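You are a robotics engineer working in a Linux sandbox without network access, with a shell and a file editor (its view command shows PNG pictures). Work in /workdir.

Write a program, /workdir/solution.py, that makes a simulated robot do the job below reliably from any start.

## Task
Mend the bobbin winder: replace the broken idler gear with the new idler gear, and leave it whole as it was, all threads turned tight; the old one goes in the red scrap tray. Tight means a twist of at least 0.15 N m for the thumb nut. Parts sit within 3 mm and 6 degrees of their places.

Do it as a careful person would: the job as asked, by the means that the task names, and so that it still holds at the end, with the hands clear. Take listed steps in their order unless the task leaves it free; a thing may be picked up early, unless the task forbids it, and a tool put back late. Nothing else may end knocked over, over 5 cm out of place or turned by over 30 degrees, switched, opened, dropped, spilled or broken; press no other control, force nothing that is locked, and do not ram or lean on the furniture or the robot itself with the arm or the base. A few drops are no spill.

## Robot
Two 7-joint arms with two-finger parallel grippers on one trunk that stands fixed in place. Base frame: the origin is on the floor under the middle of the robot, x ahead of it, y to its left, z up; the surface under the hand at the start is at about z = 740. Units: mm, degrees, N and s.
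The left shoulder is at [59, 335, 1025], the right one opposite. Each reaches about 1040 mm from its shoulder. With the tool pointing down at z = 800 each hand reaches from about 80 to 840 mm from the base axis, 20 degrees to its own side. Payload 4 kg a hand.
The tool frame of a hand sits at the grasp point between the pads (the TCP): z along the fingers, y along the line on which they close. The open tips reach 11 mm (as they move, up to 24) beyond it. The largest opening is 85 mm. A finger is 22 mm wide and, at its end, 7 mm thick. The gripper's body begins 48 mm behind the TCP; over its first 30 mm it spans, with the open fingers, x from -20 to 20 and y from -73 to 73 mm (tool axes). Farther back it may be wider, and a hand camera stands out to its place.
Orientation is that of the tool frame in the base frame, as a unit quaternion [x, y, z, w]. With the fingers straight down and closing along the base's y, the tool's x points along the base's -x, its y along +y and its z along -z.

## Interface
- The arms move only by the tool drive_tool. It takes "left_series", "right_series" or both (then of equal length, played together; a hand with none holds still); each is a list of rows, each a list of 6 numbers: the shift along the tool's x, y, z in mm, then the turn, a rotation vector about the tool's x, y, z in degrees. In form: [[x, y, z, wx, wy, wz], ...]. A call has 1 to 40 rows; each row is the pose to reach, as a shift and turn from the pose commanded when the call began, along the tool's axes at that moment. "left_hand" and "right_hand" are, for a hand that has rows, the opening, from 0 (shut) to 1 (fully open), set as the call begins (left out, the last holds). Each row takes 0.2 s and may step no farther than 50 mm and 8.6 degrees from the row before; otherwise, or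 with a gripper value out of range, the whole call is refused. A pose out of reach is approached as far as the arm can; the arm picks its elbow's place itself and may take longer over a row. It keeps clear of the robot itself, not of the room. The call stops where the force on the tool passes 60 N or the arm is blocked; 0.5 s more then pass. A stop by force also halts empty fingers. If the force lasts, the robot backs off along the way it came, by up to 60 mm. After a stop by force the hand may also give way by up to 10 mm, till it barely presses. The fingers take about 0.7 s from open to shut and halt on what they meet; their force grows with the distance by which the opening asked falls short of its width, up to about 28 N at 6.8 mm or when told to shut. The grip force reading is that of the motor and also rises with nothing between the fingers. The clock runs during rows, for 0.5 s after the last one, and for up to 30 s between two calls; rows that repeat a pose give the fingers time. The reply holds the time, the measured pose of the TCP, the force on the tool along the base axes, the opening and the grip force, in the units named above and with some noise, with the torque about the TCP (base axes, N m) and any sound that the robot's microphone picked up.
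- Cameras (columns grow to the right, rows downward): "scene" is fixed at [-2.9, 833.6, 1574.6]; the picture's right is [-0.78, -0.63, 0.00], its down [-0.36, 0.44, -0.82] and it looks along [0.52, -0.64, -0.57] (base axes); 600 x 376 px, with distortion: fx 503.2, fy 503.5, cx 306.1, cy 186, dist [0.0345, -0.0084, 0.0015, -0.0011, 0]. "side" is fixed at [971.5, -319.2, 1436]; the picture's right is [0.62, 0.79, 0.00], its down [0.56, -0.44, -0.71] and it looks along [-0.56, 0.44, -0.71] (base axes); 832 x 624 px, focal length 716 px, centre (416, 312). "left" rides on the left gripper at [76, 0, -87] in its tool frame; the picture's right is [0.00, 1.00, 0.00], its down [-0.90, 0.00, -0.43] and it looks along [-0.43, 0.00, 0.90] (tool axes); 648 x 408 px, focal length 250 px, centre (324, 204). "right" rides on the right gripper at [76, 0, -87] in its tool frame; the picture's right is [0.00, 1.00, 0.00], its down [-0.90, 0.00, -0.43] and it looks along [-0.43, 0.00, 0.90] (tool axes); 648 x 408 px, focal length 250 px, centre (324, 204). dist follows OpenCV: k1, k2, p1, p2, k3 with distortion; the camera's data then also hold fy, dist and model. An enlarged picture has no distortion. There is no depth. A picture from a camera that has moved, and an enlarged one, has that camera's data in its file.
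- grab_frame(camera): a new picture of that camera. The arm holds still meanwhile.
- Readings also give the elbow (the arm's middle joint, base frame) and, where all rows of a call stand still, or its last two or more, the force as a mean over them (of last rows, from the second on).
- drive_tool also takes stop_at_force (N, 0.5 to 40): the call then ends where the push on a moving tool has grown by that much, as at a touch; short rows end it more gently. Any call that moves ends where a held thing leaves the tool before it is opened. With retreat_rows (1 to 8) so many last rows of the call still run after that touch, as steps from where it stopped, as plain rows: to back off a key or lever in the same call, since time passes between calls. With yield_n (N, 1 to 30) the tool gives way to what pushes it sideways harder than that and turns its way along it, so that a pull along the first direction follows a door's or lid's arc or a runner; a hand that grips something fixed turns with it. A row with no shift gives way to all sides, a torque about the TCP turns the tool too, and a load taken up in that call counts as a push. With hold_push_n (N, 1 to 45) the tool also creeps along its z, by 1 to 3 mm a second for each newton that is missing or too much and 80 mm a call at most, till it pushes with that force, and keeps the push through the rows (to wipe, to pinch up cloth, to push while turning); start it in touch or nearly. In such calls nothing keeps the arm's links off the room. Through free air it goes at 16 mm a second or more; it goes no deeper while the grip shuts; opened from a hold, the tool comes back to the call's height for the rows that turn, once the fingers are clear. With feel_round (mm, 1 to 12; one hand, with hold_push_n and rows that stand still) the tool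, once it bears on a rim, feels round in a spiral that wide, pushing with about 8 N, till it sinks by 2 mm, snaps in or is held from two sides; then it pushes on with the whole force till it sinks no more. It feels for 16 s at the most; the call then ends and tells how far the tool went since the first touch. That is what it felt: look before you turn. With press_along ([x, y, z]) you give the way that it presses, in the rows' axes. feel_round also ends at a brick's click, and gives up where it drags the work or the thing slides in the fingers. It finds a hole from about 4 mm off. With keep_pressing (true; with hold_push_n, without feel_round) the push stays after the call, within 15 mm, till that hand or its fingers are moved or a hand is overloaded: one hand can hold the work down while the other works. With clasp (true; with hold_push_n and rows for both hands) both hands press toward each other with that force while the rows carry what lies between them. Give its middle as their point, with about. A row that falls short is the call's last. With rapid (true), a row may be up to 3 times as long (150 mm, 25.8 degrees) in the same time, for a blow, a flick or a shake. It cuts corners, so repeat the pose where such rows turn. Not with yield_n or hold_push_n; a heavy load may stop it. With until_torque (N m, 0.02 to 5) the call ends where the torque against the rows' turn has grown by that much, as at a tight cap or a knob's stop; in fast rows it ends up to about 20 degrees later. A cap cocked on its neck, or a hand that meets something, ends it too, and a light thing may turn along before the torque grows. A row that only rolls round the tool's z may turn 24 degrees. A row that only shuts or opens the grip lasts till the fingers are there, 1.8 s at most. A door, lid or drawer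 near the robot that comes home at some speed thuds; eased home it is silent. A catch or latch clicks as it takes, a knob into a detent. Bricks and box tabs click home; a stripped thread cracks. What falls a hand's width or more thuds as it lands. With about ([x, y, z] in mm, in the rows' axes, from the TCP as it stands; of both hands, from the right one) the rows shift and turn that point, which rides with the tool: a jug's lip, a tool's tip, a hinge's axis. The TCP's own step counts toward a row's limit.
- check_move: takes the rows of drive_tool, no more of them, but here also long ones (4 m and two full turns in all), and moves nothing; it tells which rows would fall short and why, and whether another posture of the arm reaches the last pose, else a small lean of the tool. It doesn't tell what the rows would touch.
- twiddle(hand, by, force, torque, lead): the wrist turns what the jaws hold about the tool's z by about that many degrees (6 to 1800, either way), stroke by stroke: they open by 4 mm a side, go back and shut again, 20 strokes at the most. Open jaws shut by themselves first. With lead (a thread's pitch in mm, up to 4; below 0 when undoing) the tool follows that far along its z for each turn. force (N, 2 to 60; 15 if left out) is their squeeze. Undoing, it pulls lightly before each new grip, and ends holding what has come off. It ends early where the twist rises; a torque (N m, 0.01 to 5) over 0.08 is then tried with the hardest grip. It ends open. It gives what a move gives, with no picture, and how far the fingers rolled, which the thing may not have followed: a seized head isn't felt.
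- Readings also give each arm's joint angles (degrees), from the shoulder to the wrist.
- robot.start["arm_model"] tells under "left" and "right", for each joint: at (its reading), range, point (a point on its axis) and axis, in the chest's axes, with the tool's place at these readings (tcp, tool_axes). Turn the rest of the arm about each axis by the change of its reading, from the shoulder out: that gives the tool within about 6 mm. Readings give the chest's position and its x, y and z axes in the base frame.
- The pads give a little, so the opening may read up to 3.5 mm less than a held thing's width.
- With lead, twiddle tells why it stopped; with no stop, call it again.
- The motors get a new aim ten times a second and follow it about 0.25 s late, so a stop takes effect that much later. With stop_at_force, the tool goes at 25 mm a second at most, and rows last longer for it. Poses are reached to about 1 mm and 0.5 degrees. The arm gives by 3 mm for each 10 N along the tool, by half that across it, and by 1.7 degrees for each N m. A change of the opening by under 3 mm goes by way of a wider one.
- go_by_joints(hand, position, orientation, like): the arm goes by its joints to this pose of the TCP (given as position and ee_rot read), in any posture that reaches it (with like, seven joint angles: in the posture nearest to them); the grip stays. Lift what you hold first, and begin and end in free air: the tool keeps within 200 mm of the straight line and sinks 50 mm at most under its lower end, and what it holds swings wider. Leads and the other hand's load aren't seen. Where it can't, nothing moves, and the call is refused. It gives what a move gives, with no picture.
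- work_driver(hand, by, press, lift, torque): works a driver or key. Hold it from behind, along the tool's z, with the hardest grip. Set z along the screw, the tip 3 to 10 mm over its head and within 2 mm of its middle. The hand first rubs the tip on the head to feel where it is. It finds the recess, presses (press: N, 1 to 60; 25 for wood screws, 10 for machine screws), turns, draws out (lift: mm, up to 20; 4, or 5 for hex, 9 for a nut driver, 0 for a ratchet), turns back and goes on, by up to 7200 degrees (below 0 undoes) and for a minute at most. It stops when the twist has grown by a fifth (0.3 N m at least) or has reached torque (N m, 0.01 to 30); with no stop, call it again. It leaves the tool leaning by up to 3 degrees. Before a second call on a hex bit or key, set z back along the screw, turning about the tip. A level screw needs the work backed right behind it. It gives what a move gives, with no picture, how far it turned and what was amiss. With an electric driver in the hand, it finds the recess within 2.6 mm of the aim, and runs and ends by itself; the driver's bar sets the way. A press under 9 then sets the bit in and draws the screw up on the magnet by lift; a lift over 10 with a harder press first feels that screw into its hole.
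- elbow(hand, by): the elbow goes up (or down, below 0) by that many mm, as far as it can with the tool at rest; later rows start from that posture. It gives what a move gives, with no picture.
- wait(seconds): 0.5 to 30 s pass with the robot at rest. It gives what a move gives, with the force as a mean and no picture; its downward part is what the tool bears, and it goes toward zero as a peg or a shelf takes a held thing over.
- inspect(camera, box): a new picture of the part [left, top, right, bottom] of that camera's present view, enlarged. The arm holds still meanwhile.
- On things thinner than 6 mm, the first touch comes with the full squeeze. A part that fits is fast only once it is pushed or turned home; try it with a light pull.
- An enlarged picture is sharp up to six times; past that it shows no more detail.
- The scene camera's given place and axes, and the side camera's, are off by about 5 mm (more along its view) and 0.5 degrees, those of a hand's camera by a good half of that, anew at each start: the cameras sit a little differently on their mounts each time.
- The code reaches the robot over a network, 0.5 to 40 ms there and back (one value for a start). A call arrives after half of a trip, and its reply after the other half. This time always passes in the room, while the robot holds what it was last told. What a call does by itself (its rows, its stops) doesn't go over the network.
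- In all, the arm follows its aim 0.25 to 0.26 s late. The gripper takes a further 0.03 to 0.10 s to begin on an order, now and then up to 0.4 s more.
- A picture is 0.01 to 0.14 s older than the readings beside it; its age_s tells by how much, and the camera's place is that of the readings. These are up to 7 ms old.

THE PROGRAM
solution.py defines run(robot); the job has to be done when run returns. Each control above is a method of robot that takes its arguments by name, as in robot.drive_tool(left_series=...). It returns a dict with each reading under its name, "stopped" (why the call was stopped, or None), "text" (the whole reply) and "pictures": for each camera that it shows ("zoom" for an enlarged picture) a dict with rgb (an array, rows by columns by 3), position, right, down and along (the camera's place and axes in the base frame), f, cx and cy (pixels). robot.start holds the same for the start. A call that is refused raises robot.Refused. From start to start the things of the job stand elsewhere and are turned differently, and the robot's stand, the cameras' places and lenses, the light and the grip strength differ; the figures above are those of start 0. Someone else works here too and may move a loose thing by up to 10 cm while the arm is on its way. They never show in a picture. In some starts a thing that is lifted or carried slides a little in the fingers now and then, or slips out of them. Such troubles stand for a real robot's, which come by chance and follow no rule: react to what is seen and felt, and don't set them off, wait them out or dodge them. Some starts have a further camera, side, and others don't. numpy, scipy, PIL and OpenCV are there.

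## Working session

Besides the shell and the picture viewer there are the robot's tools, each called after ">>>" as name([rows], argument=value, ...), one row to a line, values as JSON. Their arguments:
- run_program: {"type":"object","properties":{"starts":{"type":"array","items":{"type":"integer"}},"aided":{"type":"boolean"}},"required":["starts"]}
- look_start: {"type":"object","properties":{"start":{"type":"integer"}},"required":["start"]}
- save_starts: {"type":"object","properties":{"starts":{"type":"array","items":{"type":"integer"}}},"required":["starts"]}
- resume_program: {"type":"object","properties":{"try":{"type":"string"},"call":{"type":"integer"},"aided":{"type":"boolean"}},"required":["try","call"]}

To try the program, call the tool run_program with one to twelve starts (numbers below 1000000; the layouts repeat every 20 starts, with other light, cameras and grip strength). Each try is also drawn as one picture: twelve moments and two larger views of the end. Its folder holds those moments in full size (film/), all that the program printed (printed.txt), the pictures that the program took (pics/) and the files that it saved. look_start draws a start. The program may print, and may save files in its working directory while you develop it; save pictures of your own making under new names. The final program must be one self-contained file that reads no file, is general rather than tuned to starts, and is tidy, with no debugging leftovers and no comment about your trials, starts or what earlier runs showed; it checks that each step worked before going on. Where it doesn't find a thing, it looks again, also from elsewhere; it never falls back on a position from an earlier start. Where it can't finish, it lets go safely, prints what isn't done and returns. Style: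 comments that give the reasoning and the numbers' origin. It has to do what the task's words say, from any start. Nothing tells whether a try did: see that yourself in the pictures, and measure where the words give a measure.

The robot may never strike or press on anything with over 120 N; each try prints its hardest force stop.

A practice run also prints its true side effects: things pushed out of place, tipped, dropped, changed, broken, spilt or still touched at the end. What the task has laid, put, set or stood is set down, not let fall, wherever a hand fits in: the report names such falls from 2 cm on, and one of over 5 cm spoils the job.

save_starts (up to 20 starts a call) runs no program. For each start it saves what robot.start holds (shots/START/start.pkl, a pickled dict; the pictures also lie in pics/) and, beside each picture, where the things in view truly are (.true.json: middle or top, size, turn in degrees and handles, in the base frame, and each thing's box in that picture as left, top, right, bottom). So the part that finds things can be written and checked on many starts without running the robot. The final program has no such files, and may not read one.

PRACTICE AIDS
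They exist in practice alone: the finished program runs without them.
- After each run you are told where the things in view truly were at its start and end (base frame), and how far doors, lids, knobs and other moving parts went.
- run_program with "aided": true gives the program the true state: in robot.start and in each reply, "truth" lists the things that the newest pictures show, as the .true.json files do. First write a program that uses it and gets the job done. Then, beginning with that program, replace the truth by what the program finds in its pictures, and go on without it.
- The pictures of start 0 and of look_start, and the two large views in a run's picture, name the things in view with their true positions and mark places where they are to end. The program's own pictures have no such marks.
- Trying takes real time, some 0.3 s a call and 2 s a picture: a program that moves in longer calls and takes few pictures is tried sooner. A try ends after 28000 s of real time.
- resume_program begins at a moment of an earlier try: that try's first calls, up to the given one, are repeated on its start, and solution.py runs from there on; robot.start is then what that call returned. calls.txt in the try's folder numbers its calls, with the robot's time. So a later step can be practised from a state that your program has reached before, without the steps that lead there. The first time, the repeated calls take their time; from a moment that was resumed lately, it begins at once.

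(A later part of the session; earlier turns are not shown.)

```bash
cd /workdir && cat src/b_vision.py
```

```text
# ---------------------------------------------------------------- seeing

# The hand camera's nominal place on the tool, from the robot's description.
MOUNT = shift(76.2, 0, -87) @ turn(y=-25.5) @ turn(z=90)
# The table's wood, the grey card for the white balance.
WOOD = np.array([215., 184., 147.])
# Weights of red, green and blue by which a solid outdoes what is round it, and the least that
# it scores by them. With the tint 'any', a step of either sign in any colour counts as an edge.
TINTS = {'teal': (np.array([-1., 1., 0.]), 6), 'dark': (np.full(3, -1 / 3), -125)}
# How far (mm and degrees, one sigma) a fit may shift and turn a thing that lies still.
RESTING = (10, 10, 0, 0, 0, 10)
# From far off its height is left a little free, since the camera's is known to 3 mm only.
FAR_OFF = (10, 10, 1, 0, 0, 10)
FIXED = (0,) * 6


class View:
    """One picture of the hand camera, and what the hand hid in it."""

    def __init__(self, picture, camera, opening):
        self.camera = camera
        self.image = cv2.GaussianBlur((picture['rgb'] * camera.gains).astype(np.float32), (0, 0), .7)
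        self.size = np.array(self.image.shape[1::-1])
        axes = np.array([picture['right'], picture['down'], picture['along']]).T
        self.given = shift(*picture['position'])
        self.given[:3, :3] = Rotation.from_matrix(axes).as_matrix()
        self.tool = self.given @ inv(MOUNT)
        self.hand = hand_shape(round(opening))
        self.opening = opening  #DEV
        # cx and cy count from the picture's corner, array indices from the first pixel's middle.
        self.f, self.centre = picture['f'], np.array([picture['cx'], picture['cy']]) - .5
        self.fields = {}

    @property
    def pose(self):
        return self.given @ self.camera.error

    def project(self, points):
        """Pixels of points, and the mm that a pixel covers at each."""
        seen = apply(inv(self.pose), points)
        scale = np.maximum(seen[..., 2], 1.) / self.f
        return self.centre + seen[..., :2] / scale[..., None], scale

    def sample(self, image, pixels):
        pixels = pixels.astype(np.float32)
        return cv2.remap(image, pixels[..., 0], pixels[..., 1], cv2.INTER_LINEAR)

    def shows(self, points, others):
        """Which points are in the picture and not behind the hand or one of the others."""
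        pixels, _ = self.project(points)
        shown = ((pixels > 4) & (pixels < self.size - 5)).all(1)
        for shape, pose in [(self.hand, self.tool), *others]:
            shown[shown] = ~self.hidden(shape, pose, points[shown], .5)
        return shown

    def hidden(self, shape, pose, points, grown):
        back = inv(pose)
        eye, points = apply(back, self.pose[:3, 3]), apply(back, points)
        rays = (points - eye) / norm(points - eye, axis=1, keepdims=True)
        near = norm(np.cross(rays, shape.middle - eye), axis=1) < shape.radius + 1
        hidden = np.zeros(len(points), bool)
        if near.any():
            hidden[near] = np.any([solid.hides(eye, points[near], grown) for solid in shape.solids], 0)
        return hidden

    def outline(self, shape, pose, others):
        """Points on the shape's visible edges, their outward normals in the picture, their tints."""
        loops = []
        for solid in shape.solids:
            if solid.tint:
                corners = apply(pose, solid.points)
                hull = cv2.convexHull(self.project(corners)[0].astype(np.float32), returnPoints=False)
                loops.append((corners[hull[:, 0]], solid.tint))
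        eye = apply(inv(pose), self.pose[:3, 3])
        loops += [(apply(pose, rim), 'any') for rim, facing in shape.rims if facing * (eye[2] - rim[0, 2]) > 0]
        points, normals, tints = [], [], []
        for corners, tint in loops:
            corners = np.vstack([corners, corners[:1]])
            sides = np.diff(self.project(corners)[0], axis=0)
            run = np.r_[0, np.cumsum(norm(sides, axis=1))]
            # A sample every 4 pixels, 300 on a loop at the most.
            at = np.linspace(0, run[-1], int(np.clip(run[-1] / 4, 8, 300)) + 2)[1:-1]
            along = sides[np.searchsorted(run, at) - 1]
            points.append(np.transpose([np.interp(at, run, axis) for axis in corners.T]))
            normals.append(along[:, ::-1] * [1, -1] / norm(along, axis=1, keepdims=True))
            tints += [tint] * len(at)
        points, normals, tints = np.vstack(points), np.vstack(normals), np.array(tints)
        keep = self.shows(points, others)
        keep[keep] = ~self.hidden(shape, pose, points[keep], -.4)
        return points[keep], normals[keep], tints[keep]

    def edges(self, points, normals, tints, reach):
        """How far out along each normal the likeliest edge lies (mm; nan if there is none)."""
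        pixels, scale = self.project(points)
        reach = max(reach / np.median(scale), 1.5)
        steps = span(reach + 3, .5)
        lines = pixels[:, None] + steps[:, None] * normals[:, None]
        across = normals[:, None, ::-1] * [1, -1]
        colours = sum(self.sample(self.image, lines + k * across) for k in (-1.5, 0, 1.5)) / 3
        change, inside, steps = colours[:, 2:-6] - colours[:, 6:-2], colours[:, :-10], steps[5:-5]
        strength = norm(change, axis=2) / math.sqrt(3)
        tinted = np.ones((len(points), len(steps)), bool)
        for name, (weights, least) in TINTS.items():
            strength[tints == name] = change[tints == name] @ weights
            tinted[tints == name] = inside[tints == name] @ weights > least
        before, here, after = strength[:, :-2], strength[:, 1:-1], strength[:, 2:]
        # Under 4 levels a step is grain. A near weak edge may beat a far strong one.
        merit = np.sqrt(np.abs(here)) * np.exp(-.5 * (steps / reach) ** 2)
        merit *= (here >= before) & (here > after) & (here > 4) & tinted
        best = np.arange(len(merit)), merit.argmax(1)
        bend = np.minimum(before[best] - 2 * here[best] + after[best], -1e-6)
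        offset = steps[best[1]] + .25 * (before[best] - after[best]) / bend
        return np.where(merit[best] > 0, offset * scale, np.nan)

    def directions(self, blur):
        """Cosine and sine of twice the edges' direction, fading to 0 where there is no edge."""
        if blur not in self.fields:
            smooth = cv2.GaussianBlur(self.image, (0, 0), blur)
            down, right = np.gradient(smooth * blur, axis=(0, 1))
            xx, yy, xy = (right * right).sum(2), (down * down).sum(2), (right * down).sum(2)
            self.fields[blur] = np.dstack([xx - yy, 2 * xy]) / (xx + yy + 60)[..., None]
        return self.fields[blur]

    def colour(self, name):
        """The pixels of a colour class, by hue (degrees), saturation and brightness."""
        hue, strong, bright = cv2.split(cv2.cvtColor(self.image, cv2.COLOR_RGB2HSV))
        bright = bright / np.percentile(bright, 70)
        return {'teal': (hue > 150) & (hue < 200) & (strong > .25) & (bright > .2),
                'blue': (hue > 200) & (hue < 250) & (strong > .22) & (bright > .2),
                'red': (abs(wrap(hue)) < 14) & (strong > .48) & (bright > .2),
                'orange': (hue > 24) & (hue < 56) & (strong > .55) & (bright > .2),
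                'pale': (strong < .16) & (bright > .6),
                'dark': (strong < .25) & (bright < .55)}[name]


def vote(view, shape, pose, shifts, others):
    """The shift of a pose that lays most of its outline along edges, and how well it does."""
    points, normals, _ = view.outline(shape, pose, others)
    if len(points) < 12:
        return 0., pose
    every = len(points) // 150 + 1
    points, (across, down) = points[::every], normals[::every].T
    pixels, scale = view.project(points + shifts[:, None])
    # The blur bridges the gap between one shift and the next.
    gap = norm(shifts[1] - shifts[0]) if len(shifts) > 1 else .5
    field = view.sample(view.directions(max(1, round(.6 * gap / scale[0].mean()))), pixels)
    merit = (field[..., 0] * (across ** 2 - down ** 2) + field[..., 1] * 2 * across * down).mean(1)
    return merit.max(), shift(*shifts[merit.argmax()]) @ pose


def refine(views, shape, start, freedom, others, axes=np.eye(3), mount=FIXED, reaches=(1.5, 1.5, 1., .6, .4)):
    """Fit a pose to the edges by least squares, with the camera's mount if that is free.

    Returns the pose and the share of its outline that lies on an edge in the worst view.
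    """
    camera, error = views[0].camera, views[0].camera.error
    pose, change = start, np.zeros(12)
    prior = np.diag(np.maximum(np.r_[freedom, mount], 1e-4) ** -2.)
    for reach in reaches:
        slopes, gaps, pixel, shares = [], [], [], []
        for view in views:
            points, normals, tints = view.outline(shape, pose, others)
            if len(points) < 12:
                return start, 0.
            gap, scale = view.edges(points, normals, tints, reach), view.project(points)[1]
            shares.append(np.mean(np.abs(gap) < np.maximum(.35, .8 * scale)))
            seen = apply(inv(view.pose), points)
            pull = np.c_[normals, -(normals * seen[:, :2]).sum(1) / seen[:, 2]]
            world = pull @ view.pose[:3, :3].T
            slope = np.c_[world @ axes, np.radians(np.cross(points - pose[:3, 3], world) @ axes),
                          -pull, -np.radians(np.cross(seen, pull))]
            found = np.isfinite(gap)
            slopes.append(slope[found])
            gaps.append(gap[found])
            pixel.append(scale[found])
        slopes, gaps, pixel = np.vstack(slopes), np.concatenate(gaps), np.concatenate(pixel)
        step = np.zeros(12)
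        for _ in range(4):
            # Neighbouring samples err alike, so each counts as good to 0.5 mm only.
            stray = (gaps - slopes @ step) / np.maximum(reach / 3, .4 * pixel)
            weighted = slopes.T / ((1 + stray ** 2) * np.maximum(.5, pixel) ** 2)
            step = np.linalg.solve(weighted @ slopes + prior, weighted @ gaps - prior @ change)
        change += step
        pose = moved_to(turn(*axes @ change[3:6]) @ start, start[:3, 3] + axes @ change[:3])
        if any(mount):
            camera.error = error @ shift(*change[6:9]) @ turn(*change[9:])
    return pose, min(shares)


def locate(view, shape, guesses, shifts, freedom, others, axes=np.eye(3)):
    """The best fit of a shape near the guessed poses (the likeliest first), and its share of edges."""
    votes = sorted((vote(view, shape, guess, shifts, others) for guess in guesses), key=lambda v: -v[0])
    starts = [guesses[0]] + [pose for _, pose in votes[:3]]
    fits = [refine([view], shape, pose, freedom, others, axes) for pose in starts]
    best = max(fits, key=lambda fit: fit[1])
    DEV.fit(view, shape, guesses, shifts, freedom, others, axes, best)  #DEV
    return best


class Camera:
    """The left hand's camera, with the error of its mount and its white balance."""

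    def __init__(self, robot, arm):
        self.robot, self.arm = robot, arm
        self.error, self.gains = np.eye(4), np.ones(3)
        # The wood fills most of the upper half of the first picture; the hand is in the lower.
        self.wide = View(robot.start['pictures']['left'], self, 85)

    def balance(self):
        rgb = self.robot.grab_frame(camera='left')['pictures']['left']['rgb']
        rows, columns = rgb.shape[:2]
        wood = np.median(rgb[rows // 5:rows // 2, columns // 6:-columns // 6].reshape(-1, 3), axis=0)
        self.gains = WOOD / np.maximum(wood, 1)

    def look(self, points=None):
        """A new picture: the whole view, or enlarged round some points."""
        if points is None:
            picture = self.robot.grab_frame(camera='left')['pictures']['left']
        else:
            self.wide.given = self.arm.pose @ MOUNT
            pixels, size = self.wide.project(points)[0], self.wide.size
            low, high = np.clip(pixels.min(0), 0, size), np.clip(pixels.max(0), 0, size)
            # Enlarging more than six times shows nothing new.
            half = size / 2 * np.clip(((high - low) / size).max(), 1 / 6, 1)
            middle = np.clip((low + high) / 2, half, size - half)
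            box = [int(round(side)) for side in (*(middle - half), *(middle + half))]
            picture = self.robot.inspect(camera='left', box=box)['pictures']['zoom']
        view = View(picture, self, self.arm.opening)
        DEV.shot(view)  #DEV
        self.arm.believe(view.tool)
        return view
```

```bash
cd /workdir && cat src/c_arm.py src/z_dev.py dev/build.py
```

```text
# ---------------------------------------------------------------- moving

FULL_OPENING = 85.
# mm that the arm gives for each newton along the tool, from the robot's description.
GIVE = .3


class Arm:
    """One arm. Moves are planned from the measured pose, so errors don't add up."""

    def __init__(self, robot, side):
        self.robot, self.side, self.reply = robot, side, robot.start
        joint = np.array(robot.start['arm_model'][side]['point'][1])
        self.shoulder = np.array(robot.start['chest position']) + joint @ np.array(robot.start['chest axes'])
        self.slant, self.offset = np.eye(4), np.zeros(3)

    def read(self, name):
        return np.array(self.reply[f'{self.side}_{name}'], float)

    @property
    def opening(self):
        return float(np.clip(self.read('opening'), 0, FULL_OPENING))

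    @property
    def reading(self):
        pose = shift(*self.read('position'))
        pose[:3, :3] = Rotation.from_quat(self.read('ee_rot')).as_matrix()
        return pose

    @property
    def pose(self):
        return moved_to(self.slant @ self.reading, self.read('position') + self.offset)

    def believe(self, pose):
        """Tie the readings to the tool's pose in the newest picture; they differ by up to 1 mm."""
        self.offset = pose[:3, 3] - self.read('position')
        self.slant = moved_to(pose @ inv(self.reading), (0, 0, 0))

    def easy_yaw(self, place):
        """The yaw at which the last joint is in the middle of its range, elbow up."""
        x, y = (place - self.shoulder)[:2]
        return 172 + 1.15 * math.degrees(math.atan2(y, x))

    def yaw(self, pose):
        """A pose's yaw, counted so that turning to it never crosses the last joint's stop."""
        easy = self.easy_yaw(pose[:3, 3])
        return easy + wrap(heading(pose) - easy)

    def reaches(self, pose):
        """The wrist lies 310 behind the TCP; the arm's links of 421 and 314 span 243 to 735."""
        stretch = norm(apply(pose, (0, 0, -310)) - self.shoulder)
        return 290 < stretch < 708 and abs(self.yaw(pose) - self.easy_yaw(pose[:3, 3])) < 155

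    def between(self, start, end, step, swing):
        """Poses from start (left out) to end, at most step mm and swing degrees apart."""
        yaw = self.yaw(end) - self.yaw(start)
        rest = as_row(inv(start) @ turn(z=-yaw) @ end)[3:]
        count = math.ceil(max(apart(start, end) / step, (abs(yaw) + norm(rest)) / swing, 1))
        return [moved_to(turn(z=yaw * t) @ start @ turn(*rest * t), start[:3, 3] * (1 - t) + end[:3, 3] * t)
                for t in np.arange(1, count + 1) / count]

    def drive(self, rows, opening=None, **options):
        """One call of drive_tool; returns why it stopped, or None."""
        options[f'{self.side}_series'] = np.asarray(rows, float).tolist()
        if opening is not None:
            options[f'{self.side}_hand'] = opening / FULL_OPENING
        self.reply = self.robot.drive_tool(**options)
        return self.reply['stopped']

    def follow(self, poses, step=40., swing=8., pause=0, **options):
        """Go through the poses, after that many still rows; returns why it stopped, or None."""
        way = [self.pose] * pause
        for start, end in zip([self.pose, *poses], poses):
            way += self.between(start, end, step, swing)
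        for first in range(0, len(way), 40):
            back = inv(self.pose)
            stopped = self.drive([as_row(back @ pose) for pose in way[first:first + 40]], **options)
            if stopped:
                return stopped
        return None

    def settle(self, goal):
        """Nudge the tool onto a pose; the joints' friction leaves it up to 2 mm off."""
        for _ in range(5):
            error = as_row(inv(self.pose) @ goal)
            if norm(error[:2]) < .2 and abs(error[2]) < .5 and norm(error[3:]) < .2:
                break
            self.follow([goal])
        DEV.note('   settled', _, as_row(inv(self.pose) @ goal))  #DEV

    def set_fingers(self, opening):
        self.drive([np.zeros(6)] * 2, opening)

    def ease(self):
        """Take off what the tool still presses with after a touch, but for 1 N."""
        push = self.read('contact_force')[2] - 1
        if push > 1:
            self.follow([shift(z=GIVE * push) @ self.pose])

    def unwind(self, goal, joints):
        """Go to a pose high in free air in a known posture, whatever posture the arm is in."""
        try:
            self.reply = self.robot.go_by_joints(
                hand=self.side, position=goal[:3, 3].tolist(), like=list(joints),
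                orientation=Rotation.from_matrix(goal[:3, :3]).as_quat().tolist())
        except self.robot.Refused as why:
            DEV.note('go_by_joints refused', why)  #DEV
            self.follow([moved_to(self.pose, goal[:3, 3])])
        DEV.note('unwound', self.side, self.read('position'), self.read('joint angles'))  #DEV


import json as _json, pickle as _pickle, time as _time
class _Dev:
    def __init__(s): s.f = None; s.n = 0; s.k = 0; s.nfit = 0; s.t = 0; s.last = {}; s.fits = []
    def open(s): s.f = open('notes.txt', 'w'); s.g = open('log.txt', 'w')
    def note(s, *a):
        if s.f:
            print(s.n, s.t, *[np.round(x, 2).tolist() if isinstance(x, (np.ndarray, float, np.floating)) else x for x in a], file=s.f); s.f.flush()
    def shot(s, view): view.k = s.k
    def name(s, shape): return next((k for k, v in globals().items() if v is shape), 'BED+' if shape.solids[0] is BED.solids[0] else 'TRAY+')
    def pose(s, T): return '(%.1f %.1f %.1f | %.1f t%.1f)' % (*T[:3, 3], heading(T), tilt(T))
    def draw(s, view, shape, pose, others):
        im = np.clip(view.image[:, :, ::-1], 0, 255).astype(np.uint8).copy()
        P, n, t = view.outline(shape, pose, others)
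        if len(P):
            g = view.edges(P, n, t, .4); uv, sc = view.project(P)
            for p, ok in zip(uv, np.abs(g) < np.maximum(.35, .8 * sc)):
                cv2.circle(im, tuple(np.round(p * 16).astype(int).tolist()), 16, (0, 255, 0) if ok else (0, 0, 255), -1, cv2.LINE_AA, 4)
        return im
    def fit(s, view, shape, guesses, shifts, freedom, others, axes, best):
        s.lastfit = (view, shape, best[0], others)
        if not s.f: return
        s.nfit += 1; d = best[0][:3, 3] - guesses[0][:3, 3]
        s.note('   fit', s.nfit, s.name(shape), 'pic', view.k, s.pose(best[0]), 'score %.2f' % best[1], 'd', axes.T @ d)
        im = s.draw(view, shape, best[0], others); cv2.putText(im, '%d %s %.2f' % (s.nfit, s.name(shape), best[1]), (4, 400), 0, .6, (255, 0, 255), 2)
        cv2.imwrite('fit%03d.jpg' % s.nfit, im, [cv2.IMWRITE_JPEG_QUALITY, 80])
        s.fits.append(dict(k=view.k, opening=view.opening if hasattr(view, 'opening') else None, error=view.camera.error, gains=view.camera.gains, shape=s.name(shape), riders=[x.points for x in shape.solids if x not in BED.solids + TRAY.solids] if '+' in s.name(shape) else None, guesses=guesses, shifts=shifts.astype(np.float16), freedom=freedom, others=[(s.name(a), b) for a, b in others], axes=axes, best=best))
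    def close(s): _pickle.dump(s.fits, open('fits.pkl', 'wb'))
    def truth(s, *names):
        s.note('      truth', [(t['name'], t['centre'], t['yaw'], t['tilt'], t['foot_top_z']) for t in s.last.get('truth', []) if 'centre' in t and any(n in t['name'] for n in names)])
    def wrap(s, robot):
        s.open()
        class R:
            start = robot.start; Refused = robot.Refused
            def __getattr__(_, name):
                fn = getattr(robot, name)
                def call(**kw):
                    r = fn(**kw); s.n += 1; s.t = r.get('time', s.t); s.last = r
                    if name in ('inspect', 'grab_frame'): s.k += 1
                    d = {k: v for k, v in r.items() if k not in ('pictures', 'arm_model')}
                    s.g.write(_json.dumps({'n': s.n, 'call': name, 'kw': {k: (v if 'series' not in k else [len(v), v[-1]]) for k, v in kw.items()}, 'r': d}, default=lambda o: np.asarray(o).tolist()) + '\n'); s.g.flush()
                    if name not in ('inspect', 'grab_frame'):
                        ex = [l[:160] for l in r['text'].split('\n') if l and not l.startswith(('left_', 'right_', 'chest', 'time', 'left joints', 'right joints'))]
                        if ex: s.note('      >', name, ex, 'F', r.get('left_contact_force'), 'o', r.get('left_opening'))
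                    return r
                return call
        return R()
DEV = _Dev()
import sys, glob
final = len(sys.argv) > 1 and sys.argv[1] == 'final'
src = ''.join(open(f).read() for f in sorted(glob.glob('/workdir/src/[a-e]_*.py')))
if final:
    src = ''.join(l for l in src.splitlines(True) if not l.rstrip().endswith('#DEV'))
    assert 'DEV' not in src
    open('/workdir/solution.py', 'w').write(src)
else:
    src += open('/workdir/src/z_dev.py').read()
    open('/workdir/dev/sol.py', 'w').write(src)
    if len(sys.argv) > 1 and sys.argv[1] != 'dev': src += open(sys.argv[1]).read()
    open('/workdir/solution.py', 'w').write(src)
print(len(src.splitlines()), 'lines')
```

```bash
cd /workdir && cat src/d_bench.py
```

```text
# ---------------------------------------------------------------- the things on the table

# The table seen from above, in cells of 2 mm.
CELL, CORNER = 2., np.array([0., -600.])
CELLS = (grid(np.arange(550), np.arange(750)) * CELL + CORNER).reshape(550, 750, 2)


def cells_of(points):
    return np.clip(np.round((points[..., :2] - CORNER) / CELL), 0, np.array(CELLS.shape[:2]) - 1).astype(np.int32)


def rested(pose, shape, height):
    """The pose, moved up or down till the shape's lowest point is at that height."""
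    return shift(z=height - apply(pose, shape.points)[:, 2].min()) @ pose


class Thing:
    """Something to keep track of. Its pose is kept relative to what carries it.

    area: mm2 of its colour seen from above; period: the turn after which it looks the same;
    sure: the share of its outline that has to be found; rest: how it lies on a flat surface.
    """

    def __init__(self, name, shape, colour, area, period, sure, rest=np.eye(4)):
        self.name, self.shape, self.colour, self.area = name, shape, colour, area
        self.period, self.sure, self.rest = period, sure, rest
        self.carrier = self.local = None

    @property
    def pose(self):
        """Where it is, or None if that isn't known yet."""
        if self.carrier is None:
            return self.local
        return None if self.carrier.pose is None else self.carrier.pose @ self.local

    def twists(self, pose):
        """A pose, then the same turned by up to 6.4 degrees: half the pitch of a gear's teeth."""
        return [moved_to(turn(z=angle) @ pose, pose[:3, 3])
                for angle in (0, 3.2, -3.2, 6.4, -6.4) if abs(angle) < self.period / 2]

    def put(self, pose, carrier=None):
        self.carrier = carrier
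        self.local = pose if carrier is None else inv(carrier.pose) @ pose


class Part(Thing):
    """A part of the winder.

    seat: its place on the bed; pin: the top of what it slides onto; width: where it is gripped;
    tips: the height over its underside to which the fingers reach down; yaw: the tool's on the bed.
    """

    def __init__(self, *thing, seat, pin, width, tips, yaw, **more):
        super().__init__(*thing, **more)
        self.seat, self.pin, self.width, self.tips, self.yaw = seat, pin, width, tips, yaw
        self.round = self.period < 180

    @property
    def open(self):
        """The opening that leaves 4.5 mm on each side."""
        return self.width + 9


class Bench:
    """What is where, and how to find it in a picture."""

    def __init__(self, arm, camera):
        self.arm, self.camera = arm, camera
        # The height that the task gives; calibrate() measures it.
        self.table = 740.
        self.leaflet = np.zeros(CELLS.shape[:2], np.float32)
        self.bed = Thing('winder', BED, 'teal', 12000, 180, .5)
        self.tray = Thing('red tray', TRAY, 'red', 9800, 180, .5)
        self.dish = Thing('blue dish', TRAY, 'blue', 9800, 180, .5)
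        # The crank's hub is gripped with the knob away from the camera. Laid down, it tips
        # onto the end of its arm. The others are gripped across the row of gears.
        self.crank = Part('crank', CRANK, 'pale', 600, 360, .45, rest=turn(x=31.7),
                          seat=shift(DRIVE, 0, 56), pin=65, width=22, tips=5, yaw=270)
        self.plate = Part('bridge plate', PLATE, 'pale', 4400, 360, .5,
                          seat=shift(-1, 0, 46), pin=72, width=26, tips=-8, yaw=180)
        self.nuts = [Part('thumb nut', NUT, 'dark', 550, 3, .5,
                          seat=shift(x, 0, 54), pin=66, width=23, tips=1.5, yaw=270) for x in STUDS]
        self.old, self.new = (Part(name, GEAR, colour, 1400, TOOTH, sure,
                                   seat=shift(PIN, 0, 22), pin=39.5, width=22, tips=11, yaw=180)
                              for name, colour, sure in (('broken gear', 'orange', .35), ('new gear', 'pale', .45)))
        self.things = [self.bed, self.tray, self.dish, self.crank, self.plate, *self.nuts, self.old, self.new]
        for part in (self.crank, self.plate, *self.nuts, self.old):
            part.carrier, part.local = self.bed, part.seat

    def known(self, *but):
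        return [thing for thing in self.things if thing not in but and thing.pose is not None]

    def laden(self, thing):
        """A thing's shape with the parts that it carries, which hide some of its outline."""
        riders = [Solid(apply(part.local, solid.points)) for part in self.things if part.carrier is thing
                  for solid in part.shape.solids]
        return Shape(thing.shape.solids + riders, thing.shape.rims) if riders else thing.shape

    def others(self, thing):
        return [(other.shape, other.pose) for other in self.known(thing) if other.carrier is not thing]

    def heights(self, margin, *but):
        """How high things stand in each cell or within the margin of it; held things left out."""
        bodies = [apply(thing.pose, solid.points) for thing in self.known(*but) if thing.carrier is not self.arm
                  for solid in thing.shape.solids]
        top = np.zeros_like(self.leaflet)
        for body in sorted(bodies, key=lambda points: points[:, 2].max()):
            cv2.fillConvexPoly(top, cv2.convexHull(cells_of(body)[:, ::-1].copy()), body[:, 2].max() - self.table)
        kernel = np.ones((2 * round(margin / CELL) + 1,) * 2, np.uint8)
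        return cv2.dilate(np.maximum(top, self.leaflet), kernel) + self.table

    def from_above(self, view, mask, height):
        """A mask of a picture, laid out in cells as if all it shows were at that height."""
        pixels, _ = view.project(np.dstack([CELLS, np.full(CELLS.shape[:2], self.table + height)]))
        return view.sample(mask.astype(np.float32), np.clip(pixels, -9, 9999)) > .5

    def unexplained(self, view, colour, thing=None):
        """The pixels of a colour, but for those of the hand and of other known parts."""
        mask = view.colour(colour).astype(np.uint8)
        bodies = [(view.tool, solid) for solid in view.hand.solids]
        for other in self.known(thing):
            if other.carrier is thing is not None:
                continue
            # A part may lie on the bed's slab or in a tray, so these stay open to view.
            bodies += [(other.pose, solid) for solid in other.shape.solids[not isinstance(other, Part):]]
        for pose, solid in bodies:
            pixels = np.clip(view.project(apply(pose, solid.points))[0], -9999, 9999)
            hull = cv2.convexHull(pixels.round().astype(np.int32))
            cv2.fillConvexPoly(mask, hull, 0)
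            cv2.polylines(mask, [hull], True, 0, 5)
        return mask

    def map_leaflet(self, view):
        """Note the room taken by the leaflet: a big white sheet that leans back at 57 degrees."""
        sheet = self.from_above(view, self.unexplained(view, 'pale'), 0)
        # It stands at the back; white things behind the camera are walls.
        sheet[CELLS[..., 0] < view.pose[0, 3] + 100] = False
        self.leaflet[:] = 0
        _, labels, stats, _ = cv2.connectedComponentsWithStats(sheet.astype(np.uint8))
        for label in np.flatnonzero(stats[1:, cv2.CC_STAT_AREA] * CELL ** 2 > 12000) + 1:
            foot = np.where(labels == label, CELLS[..., 0], 1e4).min(0)
            # The fingers hide its corners, so it is taken as 50 mm wider on each side.
            foot = minimum_filter1d(foot, round(100 / CELL))
            self.leaflet = np.maximum(self.leaflet, np.clip((CELLS[..., 0] - foot) * 1.55, 0, 270), dtype=np.float32)

    def blobs(self, thing, view):
        """Where there are patches of a thing's colour and about its size, the likeliest first."""
        patch = self.from_above(view, self.unexplained(view, thing.colour, thing), 12) & (self.leaflet < 30)
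        # The plate cuts the bed's colour in two, so patches near each other are joined.
        reach = np.ones((2 * round(thing.shape.radius / 8 / CELL) + 1,) * 2, np.uint8)
        count, labels = cv2.connectedComponents(cv2.dilate(patch.astype(np.uint8), reach))
        share = np.bincount(labels[patch], minlength=count) * CELL ** 2 / thing.area
        likely = sorted(np.flatnonzero((share > .2) & (share < 3)), key=lambda label: abs(math.log(share[label])))
        return [CELLS[patch & (labels == label)].mean(0) for label in likely[:4]]

    def support(self, place, thing):
        """What a thing would lie on at a place (None for the table), and at what height."""
        for other, half, height in ((self.bed, (95, 48), BED_TOP), (self.tray, (50, 40), TRAY_FLOOR),
                                    (self.dish, (50, 40), TRAY_FLOOR)):
            if other in self.known(thing) and (abs(apply(inv(other.pose), (*place, 0))[:2]) < half).all():
                return other, self.table + height
        return None, self.table

    def look_at(self, shape, pose, slack):
        """An enlarged picture of a shape and that many mm round it."""
        points = apply(pose, shape.points)
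        return self.camera.look((points[::3, None] + grid((-slack, slack), (-slack, slack), (0,))).reshape(-1, 3))

    def spot(self, thing, view):
        """Look closer at each patch of a thing's colour till its outline fits. True if it does."""
        gap = np.clip(thing.shape.radius / 30, .6, 2.5)
        shifts = grid(span(12.5 * gap, gap), span(12.5 * gap, gap), (0,))
        for place in self.blobs(thing, view):
            carrier, height = self.support(place, thing)
            centred = thing.rest @ shift(*-thing.shape.middle)
            guesses = [rested(shift(*place) @ turn(z=yaw) @ centred, thing.shape, height)
                       for yaw in np.arange(0, thing.period, 3.3)]
            size = thing.shape.radius + 12.5 * gap
            close = self.camera.look(grid((-size, size), (-size, size), (0,)) + (*place, height + 10))
            pose, share = locate(close, self.laden(thing), guesses, shifts, FAR_OFF, self.others(thing))
            if share > thing.sure:
                pose = rested(pose, thing.shape, height)
                if thing is self.bed:
                    pose = self.right_way_round(close, pose)
                thing.put(pose, carrier)
                return True
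        return False

    def right_way_round(self, view, pose):
        """The bed's outline fits both ways; the big brass gear tells which end is which."""
        brass = view.colour('orange').astype(np.float32)

        def share(way):
            return view.sample(brass, view.project(apply(way, ring(23, 32, DRIVE)))[0][None]).mean()
        DEV.note('   brass', share(pose), share(pose @ turn(z=180)))  #DEV
        return max((pose, pose @ turn(z=180)), key=share)

    def check(self, thing, slack=6.):
        """Measure a thing anew if it is within slack mm of where it was. True if it is."""
        view = self.look_at(thing.shape, thing.pose, slack + 3)
        shifts = grid(span(slack, slack / 11), span(slack, slack / 11), (0,))
        pose, share = locate(view, self.laden(thing), thing.twists(thing.pose), shifts, RESTING, self.others(thing))
        if share > thing.sure:
            thing.put(pose, thing.carrier)
        return share > thing.sure

    def height_on_pin(self, part):
        """How far over its seat a part stands on its pin, as seen; None if it isn't there."""
        seat = self.bed.pose @ part.seat
        view = self.look_at(part.shape, seat, 8)
        # The holes leave a part some 0.4 mm of play on its pin.
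        pose, share = locate(view, part.shape, part.twists(seat), grid((0,), (0,), np.arange(-1, 14, .7)),
                             (.3, .3, 5, 0, 0, 5), self.others(part))
        if share < part.sure:
            return None
        part.put(pose, self.bed)
        return pose[2, 3] - seat[2, 3]

    def sight_in_hand(self, part, fresh):
        """Measure how a part sits in the fingers. True if it is seen there.

        One picture hardly tells a shift along the line of sight. Just after the grip the part's
        height is known, so the picture gives its place across; later it can only have slid down.
        """
        view = self.look_at(part.shape, part.pose, 6)
        pose, axes = part.pose, self.arm.pose[:3, :3]
        if fresh:
            guesses = part.twists(pose)
            shifts, freedom = grid(span(3, .5), span(1, .5), (0,)) @ axes.T, (2, 1, .1, .1, .2, 5)
        else:
            pads = self.arm.pose @ shift(z=18)
            guesses = [pads @ turn(y=angle) @ inv(pads) @ pose for angle in (0, -4, 4, -8, 8, -12, 12)]
            shifts, freedom = grid((0,), (0,), -np.arange(-1, 16, .5)), (.15, .15, 3, .2, 3, 1)
        pose, share = locate(view, part.shape, guesses, shifts, freedom, [], axes)
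        DEV.note('   in hand', part.name, 'change', as_row(inv(self.arm.pose) @ pose @ inv(part.local)), 'local', DEV.pose(inv(self.arm.pose) @ pose))  #DEV
        if share > part.sure:
            part.put(pose, self.arm)
        return share > part.sure
```

```bash
cd /workdir && cat src/e_job.py
```

```text
# ---------------------------------------------------------------- the job

# From 370 mm over the table the camera sees all that the arm can reach. The joint angles are
# the elbow-up posture there, and the right arm waits beside its shoulder, out of the way.
OVERVIEW, OVERVIEW_JOINTS = downward((400, 130, 1110), 0), (3, 14, -37, 82, 9, 87, 140)
RIGHT_REST, RIGHT_JOINTS = downward((330, -420, 1130), 90), (15, 5, 0, 85, 0, 90, 100)
LOOKOUTS = [OVERVIEW, downward((400, 130, 1110), 180), downward((400, 380, 1080), 90), downward((440, -60, 1050), 90)]
# From this far back a part lies in the middle of the picture, clear of the fingers.
BACK = 45.
# A nut rides on its thread's start 6 mm over its seat: six turns of 1 mm pitch, or 12 strokes.
THREAD, STROKE, STROKES = 6., 180., 12
# Twice the twist that the task asks for; the pads slip on the nut at about 0.45 N m.
TIGHT = .3
# A touch. The loose winder starts to slide at 5 N, so guarded moves stop short of that.
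TOUCH = 3.


class Job:
    def __init__(self, robot):
        self.arm, self.right = Arm(robot, 'left'), Arm(robot, 'right')
        self.camera = Camera(robot, self.arm)
        self.bench = Bench(self.arm, self.camera)
        self.front = None

    def steps(self):
        bench = self.bench
        first, second = bench.nuts
        return [('find the things', self.survey),
                ('take off the crank', lambda: self.transfer(bench.crank, self.park)),
                ('take off the first nut', lambda: self.transfer(first, self.park)),
                ('take off the second nut', lambda: self.transfer(second, self.park)),
                ('take off the bridge plate', lambda: self.transfer(bench.plate, self.lay_on_dish)),
                ('put the broken gear in the tray', lambda: self.transfer(bench.old, self.scrap)),
                ('fit the new gear', lambda: self.transfer(bench.new, self.mount)),
                ('put the bridge plate back', lambda: self.transfer(bench.plate, self.mount)),
                ('put the first nut back', lambda: self.transfer(first, self.mount)),
                ('turn the first nut tight', lambda: self.tighten(first)),
                ('put the second nut back', lambda: self.transfer(second, self.mount)),
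                ('turn the second nut tight', lambda: self.tighten(second)),
                ('put the crank back', lambda: self.transfer(bench.crank, self.mount))]

    # ---- getting about

    @property
    def held(self):
        return next((thing for thing in self.bench.things if thing.carrier is self.arm), None)

    def load(self, opening):
        """Points on the hand and on what it holds, in tool axes."""
        points = [hand_shape(round(opening)).skin, HOUSING.skin]
        if self.held:
            points.append(apply(self.held.local, self.held.shape.skin))
        return np.vstack(points)

    @staticmethod
    def clearance(pose, points, heights):
        points = apply(pose, points)
        return (points[:, 2] - heights[tuple(cells_of(points).T)]).min()

    def travel(self, goal, opening=None):
        """Go to a pose over all that is in the way; a part is carried low and gently."""
        arm, start = self.arm, self.arm.pose
        margin, pace = (12, dict(step=25, swing=8)) if self.held else (20, dict(step=45, swing=20, rapid=True))
        way = [start, *arm.between(start, goal, pace['step'], pace['swing'])]
        heights, points = self.bench.heights(margin), self.load(max(arm.opening, opening or 0))
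        least = np.array([pose[2, 3] + margin - self.clearance(pose, points, heights) for pose in way])
        # The arm lags and cuts corners, so it rises a row early and sinks a row late.
        least = maximum_filter1d(least, 3)
        way = [shift(z=max(0, z - pose[2, 3])) @ pose for pose, z in zip(way, least)] + [goal]
        way = [pose for last, pose in zip([start, *way], way) if not np.allclose(last, pose, atol=1e-3)] or [goal]
        DEV.note('  travel', DEV.pose(goal), len(way), 'top', max(p[2, 3] for p in way))  #DEV
        stopped = arm.follow(way, opening=opening, **pace)
        self.check_grip()
        if stopped or apart(arm.pose, goal) > 8:
            raise Trouble(f'the hand fell short of its goal ({stopped})')

    def check_grip(self):
        part = self.held
        # The pads give, so the opening may read 3.5 mm less than the part's width.
        if part and self.arm.opening < part.width - 5:
            part.put(part.pose)
            raise Trouble(f'the {part.name} has left the fingers')

    def choose(self, options, opening, margins, *but):
        """The cheapest of some (cost, tool pose) that is in reach and has room round it."""
        options = [pose for _, pose in sorted(options, key=lambda option: option[0])
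                   if self.arm.reaches(pose) and self.arm.reaches(pose @ shift(z=-BACK))]
        points = self.load(opening)
        for margin in margins:
            heights = self.bench.heights(margin, *but)
            for pose in options:
                if self.clearance(pose, points, heights) > -.5:
                    DEV.note('   chose', DEV.pose(pose), 'margin', margin)  #DEV
                    return pose
        return None

    def swing(self, pose):
        """A small cost for turning the hand to a pose and for nearing the last joint's stop."""
        yaw = self.arm.yaw(pose)
        return .05 * abs(yaw - self.arm.yaw(self.arm.pose)) + .03 * abs(yaw - self.arm.easy_yaw(pose[:3, 3]))

    # ---- finding things

    def survey(self):
        bench = self.bench
        self.right.unwind(RIGHT_REST, RIGHT_JOINTS)
        self.arm.unwind(OVERVIEW, OVERVIEW_JOINTS)
        self.camera.balance()
        view = self.camera.look()
        bench.map_leaflet(view)
        if not bench.spot(bench.bed, view):
            self.find(bench.bed)
        self.calibrate()
        self.travel(OVERVIEW)
        view = self.camera.look()
        bench.map_leaflet(view)
        missing = [thing for thing in (bench.tray, bench.dish, bench.new) if not bench.spot(thing, view)]
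        for thing in missing:
            self.find(thing)
        # The floor has the table's colour, so nothing is laid nearer than something already stands.
        self.front = min(apply(thing.pose, thing.shape.points)[:, 0].min() for thing in bench.known())
        DEV.note('survey', [(t.name, DEV.pose(t.pose)) for t in (bench.bed, bench.tray, bench.dish, bench.new)], 'front', self.front); DEV.truth('bed', 'tray', 'dish', 'idler')  #DEV

    def find(self, thing):
        """Search for a thing, first from where the hand is and then from elsewhere."""
        for lookout in (None, *LOOKOUTS):
            if lookout is not None:
                if apart(lookout, self.arm.pose) < 10 and abs(wrap(heading(lookout) - heading(self.arm.pose))) < 10:
                    continue
                self.travel(lookout)
            if self.bench.spot(thing, self.camera.look()):
                return
        raise Stuck(f'the {thing.name} is nowhere to be seen')

    def calibrate(self):
        """Measure how the camera sits on the hand, from views of the bed from several sides.

        Turning the hand shows the camera's offset across the tool. Leaning it tells the offset
        along the tool from the table's height.
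        """
        bench, bed = self.bench, self.bench.bed
        for _ in range(3):
            views = [bench.look_at(BED, bed.pose, 15)]
            middle = apply(bed.pose, (0, 0, BED_TOP))
            easy = self.arm.easy_yaw(middle)
            for side, leans in ((-100, (24, 12)), (-100, (-20, -10)), (0, (0,)), (100, (0,))):
                options = [(k, downward(middle, easy + side, lean) @ shift(-10, 0, -150))
                           for k, lean in enumerate((*leans, 0))]
                pose = self.choose(options, FULL_OPENING, (20,))
                if pose is not None:
                    self.travel(pose)
                    self.arm.set_fingers(FULL_OPENING)
                    views.append(bench.look_at(BED, bed.pose, 12))
            pose, share = refine(views, bench.laden(bed), bed.pose, (10, 10, 3, 0, 0, 10), bench.others(bed),
                                 mount=(3, 3, 4, .4, .4, .4), reaches=(7, 6, 4, 3, 2, 1, .6, .4))
            DEV.note('calibrated', len(views), DEV.pose(pose), 'share', share, 'mount', as_row(self.camera.error))  #DEV
            if len(views) > 3 and share > bed.sure:
                bed.put(pose)
                bench.table = pose[2, 3]
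                return
            self.camera.error = np.eye(4)
            self.travel(OVERVIEW)
            self.find(bed)
        raise Stuck("the camera's mount can't be measured")

    def sight(self, thing, **options):
        """Make sure where a thing is. False if it had to be searched for."""
        if self.bench.check(thing, **options):
            return True
        self.find(thing)
        return False

    # ---- taking parts

    def transfer(self, part, deliver):
        """Bring a part to its place, beginning again from wherever it is if that goes wrong."""
        for _ in range(6):
            try:
                if self.held is not part:
                    self.take(part, deliver == self.mount)
                deliver(part)
                return
            except Trouble as trouble:
                print(f'{trouble}; trying again')
                DEV.note('TROUBLE', trouble); DEV.truth(part.name.split()[-1])  #DEV
                if not self.held:
                    self.arm.follow([shift(z=60) @ self.arm.pose], opening=part.open, pause=2)
        raise Stuck(f"the {part.name} can't be brought to its place")

    def on_pin(self, part):
        return part.carrier is self.bench.bed and norm(part.local[:2, 3] - part.seat[:2, 3]) < 2.5

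    def grip_on_bed(self, part):
        """The tool's pose for a part on its pin. A nut is met where it will be once it is free."""
        bench = self.bench
        seat = bench.bed.pose @ part.seat @ shift(z=THREAD if part in bench.nuts else 0)
        place = apply(seat, (0, 0, part.tips + fingertips(part.width)))
        return downward(place, heading(bench.bed.pose if part.round else seat) + part.yaw)

    def grip_on_table(self, part):
        """The tool's pose for a loose part: as deep a grip as there is room for, upright if in reach."""
        options = []
        for yaw in range(0, 360, 10) if part.round else (part.yaw, part.yaw + 180):
            for lean in (0, 8, -8, 16, -16, 24, -24):
                # A lean dips one corner of the 22 mm wide fingertips.
                tips = part.tips + 11 * abs(math.sin(math.radians(lean)))
                pose = part.pose @ downward((0, 0, tips), yaw, lean) @ shift(z=-fingertips(part.width))
                lowest = apply(pose, hand_shape(part.width).points)[:, 2].min()
                pose = shift(z=max(0, self.bench.support(pose[:2, 3], part)[1] + 1 - lowest)) @ pose
                backwards = not part.round and yaw != part.yaw
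                options.append((2 * abs(lean) + 100 * backwards + self.swing(pose), pose))
        pose = self.choose(options, part.open, (10, 4, 2), part, part.carrier)
        if pose is None:
            raise Stuck(f'the {part.name} lies where the fingers have no room')
        return pose

    def approach(self, part):
        """Bring the open hand over a part and measure where it is; returns the pose to grip it in."""
        bench = self.bench
        for _ in range(5):
            if self.on_pin(part):
                aim = self.grip_on_bed(part)
                self.travel(aim @ shift(z=-BACK), part.open)
                if not self.sight(bench.bed):
                    continue
                if bench.height_on_pin(part) is None:
                    self.find(part)
                    continue
                if part in (bench.crank, bench.old):
                    # The crank goes back turned as it was, and the new gear's teeth where the old were.
                    part.seat = moved_to(part.local, part.seat[:3, 3])
                    bench.new.seat = bench.old.seat
                return self.grip_on_bed(part)
            aim, believed = self.grip_on_table(part), part.pose
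            self.travel(aim @ shift(z=-BACK), part.open)
            if self.sight(part):
                return shift(*(part.pose - believed)[:3, 3]) @ aim if part.round else part.pose @ inv(believed) @ aim
        raise Trouble(f"the {part.name} doesn't stay where it is seen")

    def reach_for(self, grip):
        """Put the open fingers round a part, stopping if they meet anything."""
        if self.arm.follow([grip @ shift(z=-30), grip], step=5, stop_at_force=2 * TOUCH):
            raise Trouble('the fingers met something on their way down')
        self.arm.settle(grip)

    def take(self, part, exactly):
        bench, arm = self.bench, self.arm
        grip, mounted = self.approach(part), self.on_pin(part)
        DEV.note('  take', part.name, DEV.pose(part.pose)); DEV.truth(part.name.split()[-1], 'bed')  #DEV
        self.reach_for(grip)
        if mounted and part in bench.nuts:
            self.undo(part)
        arm.set_fingers(0)
        DEV.note('  gripped', arm.opening, arm.read('grasp_force'), arm.read('contact_force'))  #DEV
        if abs(arm.opening - part.width) > 4:
            raise Trouble(f'the fingers missed the {part.name}')
        # The pads push the part to the middle between them.
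        part.put(part.pose, arm)
        part.local[1, 3] = 0
        if exactly:
            bench.sight_in_hand(part, fresh=True)
        if mounted:
            self.draw_off(part)

    def draw_off(self, part):
        """Lift a part off its pin. The crank is snapped on: pulled slowly, it leaves the winder standing."""
        arm = self.arm
        clear = shift(z=self.bench.table + part.pin + 3 - part.pose[2, 3]) @ arm.pose
        if part is self.bench.crank:
            arm.follow([shift(z=6) @ arm.pose], step=1)
        for _ in range(3):
            stopped = arm.follow([clear], step=3, stop_at_force=2 * TOUCH)
            self.check_grip()
            if not stopped:
                return
        raise Stuck(f"the {part.name} doesn't come off")

    # ---- the nuts' threads

    def roll(self, angle, opening, press=0., rate=23., **options):
        """Shut or open the fingers, then roll about the tool's axis; above 0 is clockwise from above."""
        count = math.ceil(abs(angle) / rate)
        return self.arm.drive([[0, 0, press, 0, 0, angle * k / count] for k in range(count + 1)], opening, **options)

    def stroke_start(self, nut, way):
        """Roll the open hand to where a stroke uses the middle of the last joint's range."""
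        arm = self.arm
        place = self.grip_on_bed(nut)[:3, 3]
        start = downward(place, arm.easy_yaw(place) + way * STROKE / 2)
        arm.follow([start], swing=20, pause=2, opening=nut.open - 1, rapid=True)
        arm.settle(start)

    def undo(self, nut):
        """Unscrew a nut till a light pull lifts it. The hand keeps its height while the nut rises."""
        arm, strokes = self.arm, STROKES + 1
        for _ in range(4):
            self.stroke_start(nut, -1)
            for stroke in range(strokes):
                if stroke:
                    self.roll(STROKE, nut.open - 1)
                self.roll(-STROKE, 0)
                DEV.note('   undo', stroke, arm.read('position'), arm.read('contact_force'), arm.opening)  #DEV
                if arm.opening < nut.width - 5:
                    raise Trouble('the fingers missed the nut')
            nut.put(self.bench.bed.pose @ nut.seat @ shift(z=THREAD), self.bench.bed)
            level = arm.pose
            if not arm.follow([shift(z=4) @ level], step=1, stop_at_force=TOUCH + 1):
                nut.put(shift(z=arm.pose[2, 3] - level[2, 3]) @ nut.pose, self.bench.bed)
                return
            strokes = 3
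        raise Stuck("a thumb nut doesn't come off its stud")

    def tighten(self, nut):
        """Screw a nut down till the wrist feels it tight twice running and it is seen on the plate."""
        arm, bench = self.arm, self.bench
        for _ in range(4):
            grip = self.approach(nut)
            if not self.on_pin(nut):
                self.transfer(nut, self.mount)
                continue
            # All but the last turn or so go fast; a fast stroke would stop too late.
            fast = round((nut.local[2, 3] - nut.seat[2, 3]) * 360 / STROKE)
            fast = STROKES - 1 if fast >= STROKES - 3 else fast - 3
            self.reach_for(grip)
            self.stroke_start(nut, 1)
            for stroke in range(max(fast, 0) + 8):
                # The nut sinks by 0.5 mm a stroke; a little more keeps it on its thread.
                stopped = self.roll(STROKE, 0, .8, 23 if stroke < fast else 7, until_torque=TIGHT)
                DEV.note('   screw', stroke, arm.read('position'), arm.read('contact_force'), arm.read('wrist_torque'), arm.opening); DEV.truth('nut')  #DEV
                if stopped:
                    break
                self.roll(-STROKE, nut.open - 1, -.8)
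            self.stroke_start(nut, 1)
            arm.set_fingers(0)
            tight = self.roll(60, 0, 0, 3, until_torque=.8 * TIGHT)
            DEV.note('   confirm', tight, arm.yaw(arm.pose) - arm.easy_yaw(grip[:3, 3]) - 90, arm.read('wrist_torque')); DEV.truth('nut', 'bed')  #DEV
            arm.follow([shift(z=BACK) @ arm.pose], pause=3, opening=nut.open)
            height = self.sight(bench.bed) and bench.height_on_pin(nut)
            DEV.note('   nut height', height)  #DEV
            if tight and isinstance(height, float) and height < 1.5:
                return
        raise Stuck("a thumb nut doesn't come tight")

    # ---- putting parts down

    def lower(self, goal, further=4.):
        """Go straight down till the part touches; returns how far over the goal that was."""
        arm = self.arm
        for _ in range(3):
            stopped = arm.follow([shift(z=-further) @ goal], step=2, stop_at_force=TOUCH)
            self.check_grip()
            # A catch that snaps or a chamfer that slides also stops the move, but bears nothing.
            if not stopped or arm.read('contact_force')[2] > 1.5 or arm.pose[2, 3] < goal[2, 3] + 1:
                break
        DEV.note('   lowered', as_row(inv(goal) @ arm.pose), arm.read('contact_force'))  #DEV
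        return arm.pose[2, 3] - goal[2, 3]

    def let_go(self, part, pose, carrier):
        arm = self.arm
        arm.ease()
        arm.follow([arm.pose @ shift(z=-BACK)], step=15, pause=3, opening=part.open)
        part.put(pose, carrier)

    def set_down(self, part, goal, carrier=None):
        """Set a part down with the tool at the goal, and see where it has come to lie."""
        self.travel(shift(z=14) @ goal)
        self.lower(goal)
        pose = goal @ part.local
        lowest = apply(pose, part.shape.points)[:, 2].min()
        self.let_go(part, rested(moved_to(turn(z=heading(pose)) @ part.rest, pose[:3, 3]), part.shape, lowest), carrier)
        self.sight(part)
        DEV.note('  set down', part.name, DEV.pose(part.pose)); DEV.truth(part.name.split()[-1])  #DEV

    def park(self, part):
        """Lay a part on the nearest bit of table with room to spare."""
        here, options = part.pose[:2, 3], []
        for place in grid(span(240, 20), span(240, 20)) + here:
            if place[0] > self.front + 25:
                for angle in range(0, 360, 45):
                    lying = shift(*place) @ turn(z=heading(part.pose) + angle) @ part.rest
                    pose = rested(lying, part.shape, self.bench.table) @ inv(part.local)
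                    options.append((.2 * norm(place - here) + self.swing(pose), pose))
        pose = self.choose(options, part.open, (24, 12))
        if pose is None:
            raise Stuck(f'there is no room to lay the {part.name} down')
        self.set_down(part, pose)

    def over(self, holder, part, plan):
        """Carry a part over a tray and make sure that is still there; returns the pose planned."""
        for _ in range(3):
            pose = plan()
            if pose is None:
                return None
            self.travel(shift(z=25) @ pose)
            believed = holder.pose
            if self.sight(holder, slack=10):
                return shift(*(holder.pose - believed)[:3, 3]) @ pose
        raise Trouble(f"the {holder.name} doesn't stay where it is seen")

    def lay_on_dish(self, plate):
        """Lay the plate across the dish's rim, where the fingers can get a deep grip on it again."""
        dish = self.bench.dish

        def plan():
            poses = [dish.pose @ shift(z=TRAY_RIM) @ turn(z=yaw) @ inv(plate.local) for yaw in range(0, 360, 15)]
            return self.choose([(self.swing(pose), pose) for pose in poses], plate.open, (24, 14, 8), dish)
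        pose = self.over(dish, plate, plan)
        if pose is None:
            self.park(plate)
        else:
            self.set_down(plate, pose, dish)

    def scrap(self, gear):
        """Set the broken gear down in the tray, leaning the hand outward if that is far off."""
        tray = self.bench.tray

        def plan():
            outward = tray.pose[:3, 3] - self.arm.shoulder
            axis = np.cross(outward, (0, 0, 1)) / norm(outward[:2])
            options = []
            # The tray's floor is 100 by 80 and the gear 45 across.
            for x, y, yaw, lean in grid((-18, 0, 18), (-9, 0, 9), range(0, 360, 30), range(0, 31, 6)):
                lying = moved_to(turn(*axis * lean) @ turn(z=yaw), apply(tray.pose, (x, y, 0)))
                pose = rested(lying, GEAR, self.bench.table + TRAY_FLOOR) @ inv(gear.local)
                options.append((3 * lean + .5 * math.hypot(x, y) + self.swing(pose), pose))
            return self.choose(options, gear.open, (10, 4), tray)
        pose = self.over(tray, gear, plan)
        if pose is None:
            raise Stuck('the red tray is out of reach')
        self.set_down(gear, pose, tray)
        if gear.carrier is not tray:
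            raise Trouble('the broken gear lies beside the tray')

    def seated(self, part):
        """The tool's pose that brings the held part to its seat, or a nut to its thread's start."""
        bench = self.bench
        seat = bench.bed.pose @ part.seat @ shift(z=THREAD if part in bench.nuts else 0)
        if part.round:
            spare = wrap(heading(bench.bed.pose) + part.yaw - heading(seat @ inv(part.local)))
            seat = seat @ turn(z=part.period * round(spare / part.period))
        return seat @ inv(part.local)

    def mount(self, part):
        """Slide a part onto its pin, and see that it has gone all the way down."""
        arm, bench = self.arm, self.bench
        rest = part.seat[2, 3] + (THREAD if part in bench.nuts else 0)
        for attempt in range(5):
            # The spindle, the highest pin, ends at 72.
            self.travel(shift(z=80 - rest) @ self.seated(part))
            if not self.sight(bench.bed):
                continue
            bench.sight_in_hand(part, fresh=False)
            goal = self.seated(part)
            above = shift(z=part.pin + 2.5 - rest) @ goal
            arm.follow([above], step=5, stop_at_force=TOUCH)
            arm.settle(above)
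            DEV.truth(part.name.split()[-1], 'bed')  #DEV
            short = self.lower(goal)
            if short > 2:
                arm.ease()
                arm.drive([np.zeros(6)] * 2, hold_push_n=8, feel_round=4)
                DEV.note('   felt', as_row(inv(goal) @ arm.pose), arm.read('contact_force'))  #DEV
                self.check_grip()
                short = arm.pose[2, 3] - goal[2, 3]
            if short < 2:
                break
        else:
            raise Trouble(f"the {part.name} doesn't go onto its pin")
        if part is bench.crank:
            arm.follow([shift(z=-5) @ arm.pose], step=1, stop_at_force=8)
        self.let_go(part, goal @ part.local, bench.bed)
        height = self.sight(bench.bed) and bench.height_on_pin(part)
        DEV.note('  mounted', part.name, height, DEV.pose(part.local)); DEV.truth(part.name.split()[-1], 'bed')  #DEV
        if not isinstance(height, float) or height + part.seat[2, 3] - rest > 2:
            raise Trouble(f"the {part.name} isn't seen on its seat")

    def withdraw(self):
        """Set down what the hand still holds, and leave the hand clear of everything."""
        try:
            if self.held:
                self.park(self.held)
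        except (Trouble, Stuck):
            self.arm.follow([shift(z=-150) @ self.arm.pose], step=3, stop_at_force=TOUCH)
        arm = self.arm
        arm.follow([shift(z=max(0, self.bench.table + 220 - arm.pose[2, 3])) @ arm.pose],
                   pause=3, opening=min(arm.opening + 10, FULL_OPENING))


def run(robot):
    robot = DEV.wrap(robot)  #DEV
    job = Job(robot)
    steps = job.steps()
    try:
        while steps:
            DEV.note('STEP', steps[0][0])  #DEV
            steps[0][1]()
            steps.pop(0)
        print('The bobbin winder is mended.')
    except (Trouble, Stuck, robot.Refused) as why:
        print(f'Stopped: {why}. Not done: ' + ', '.join(name for name, _ in steps) + '.')
        DEV.note('STOPPED', why)  #DEV
    except Exception:  #DEV
        import traceback; DEV.note('CRASH', traceback.format_exc()); print('CRASH')  #DEV
    job.withdraw()
    DEV.note('END'); DEV.close()  #DEV
```

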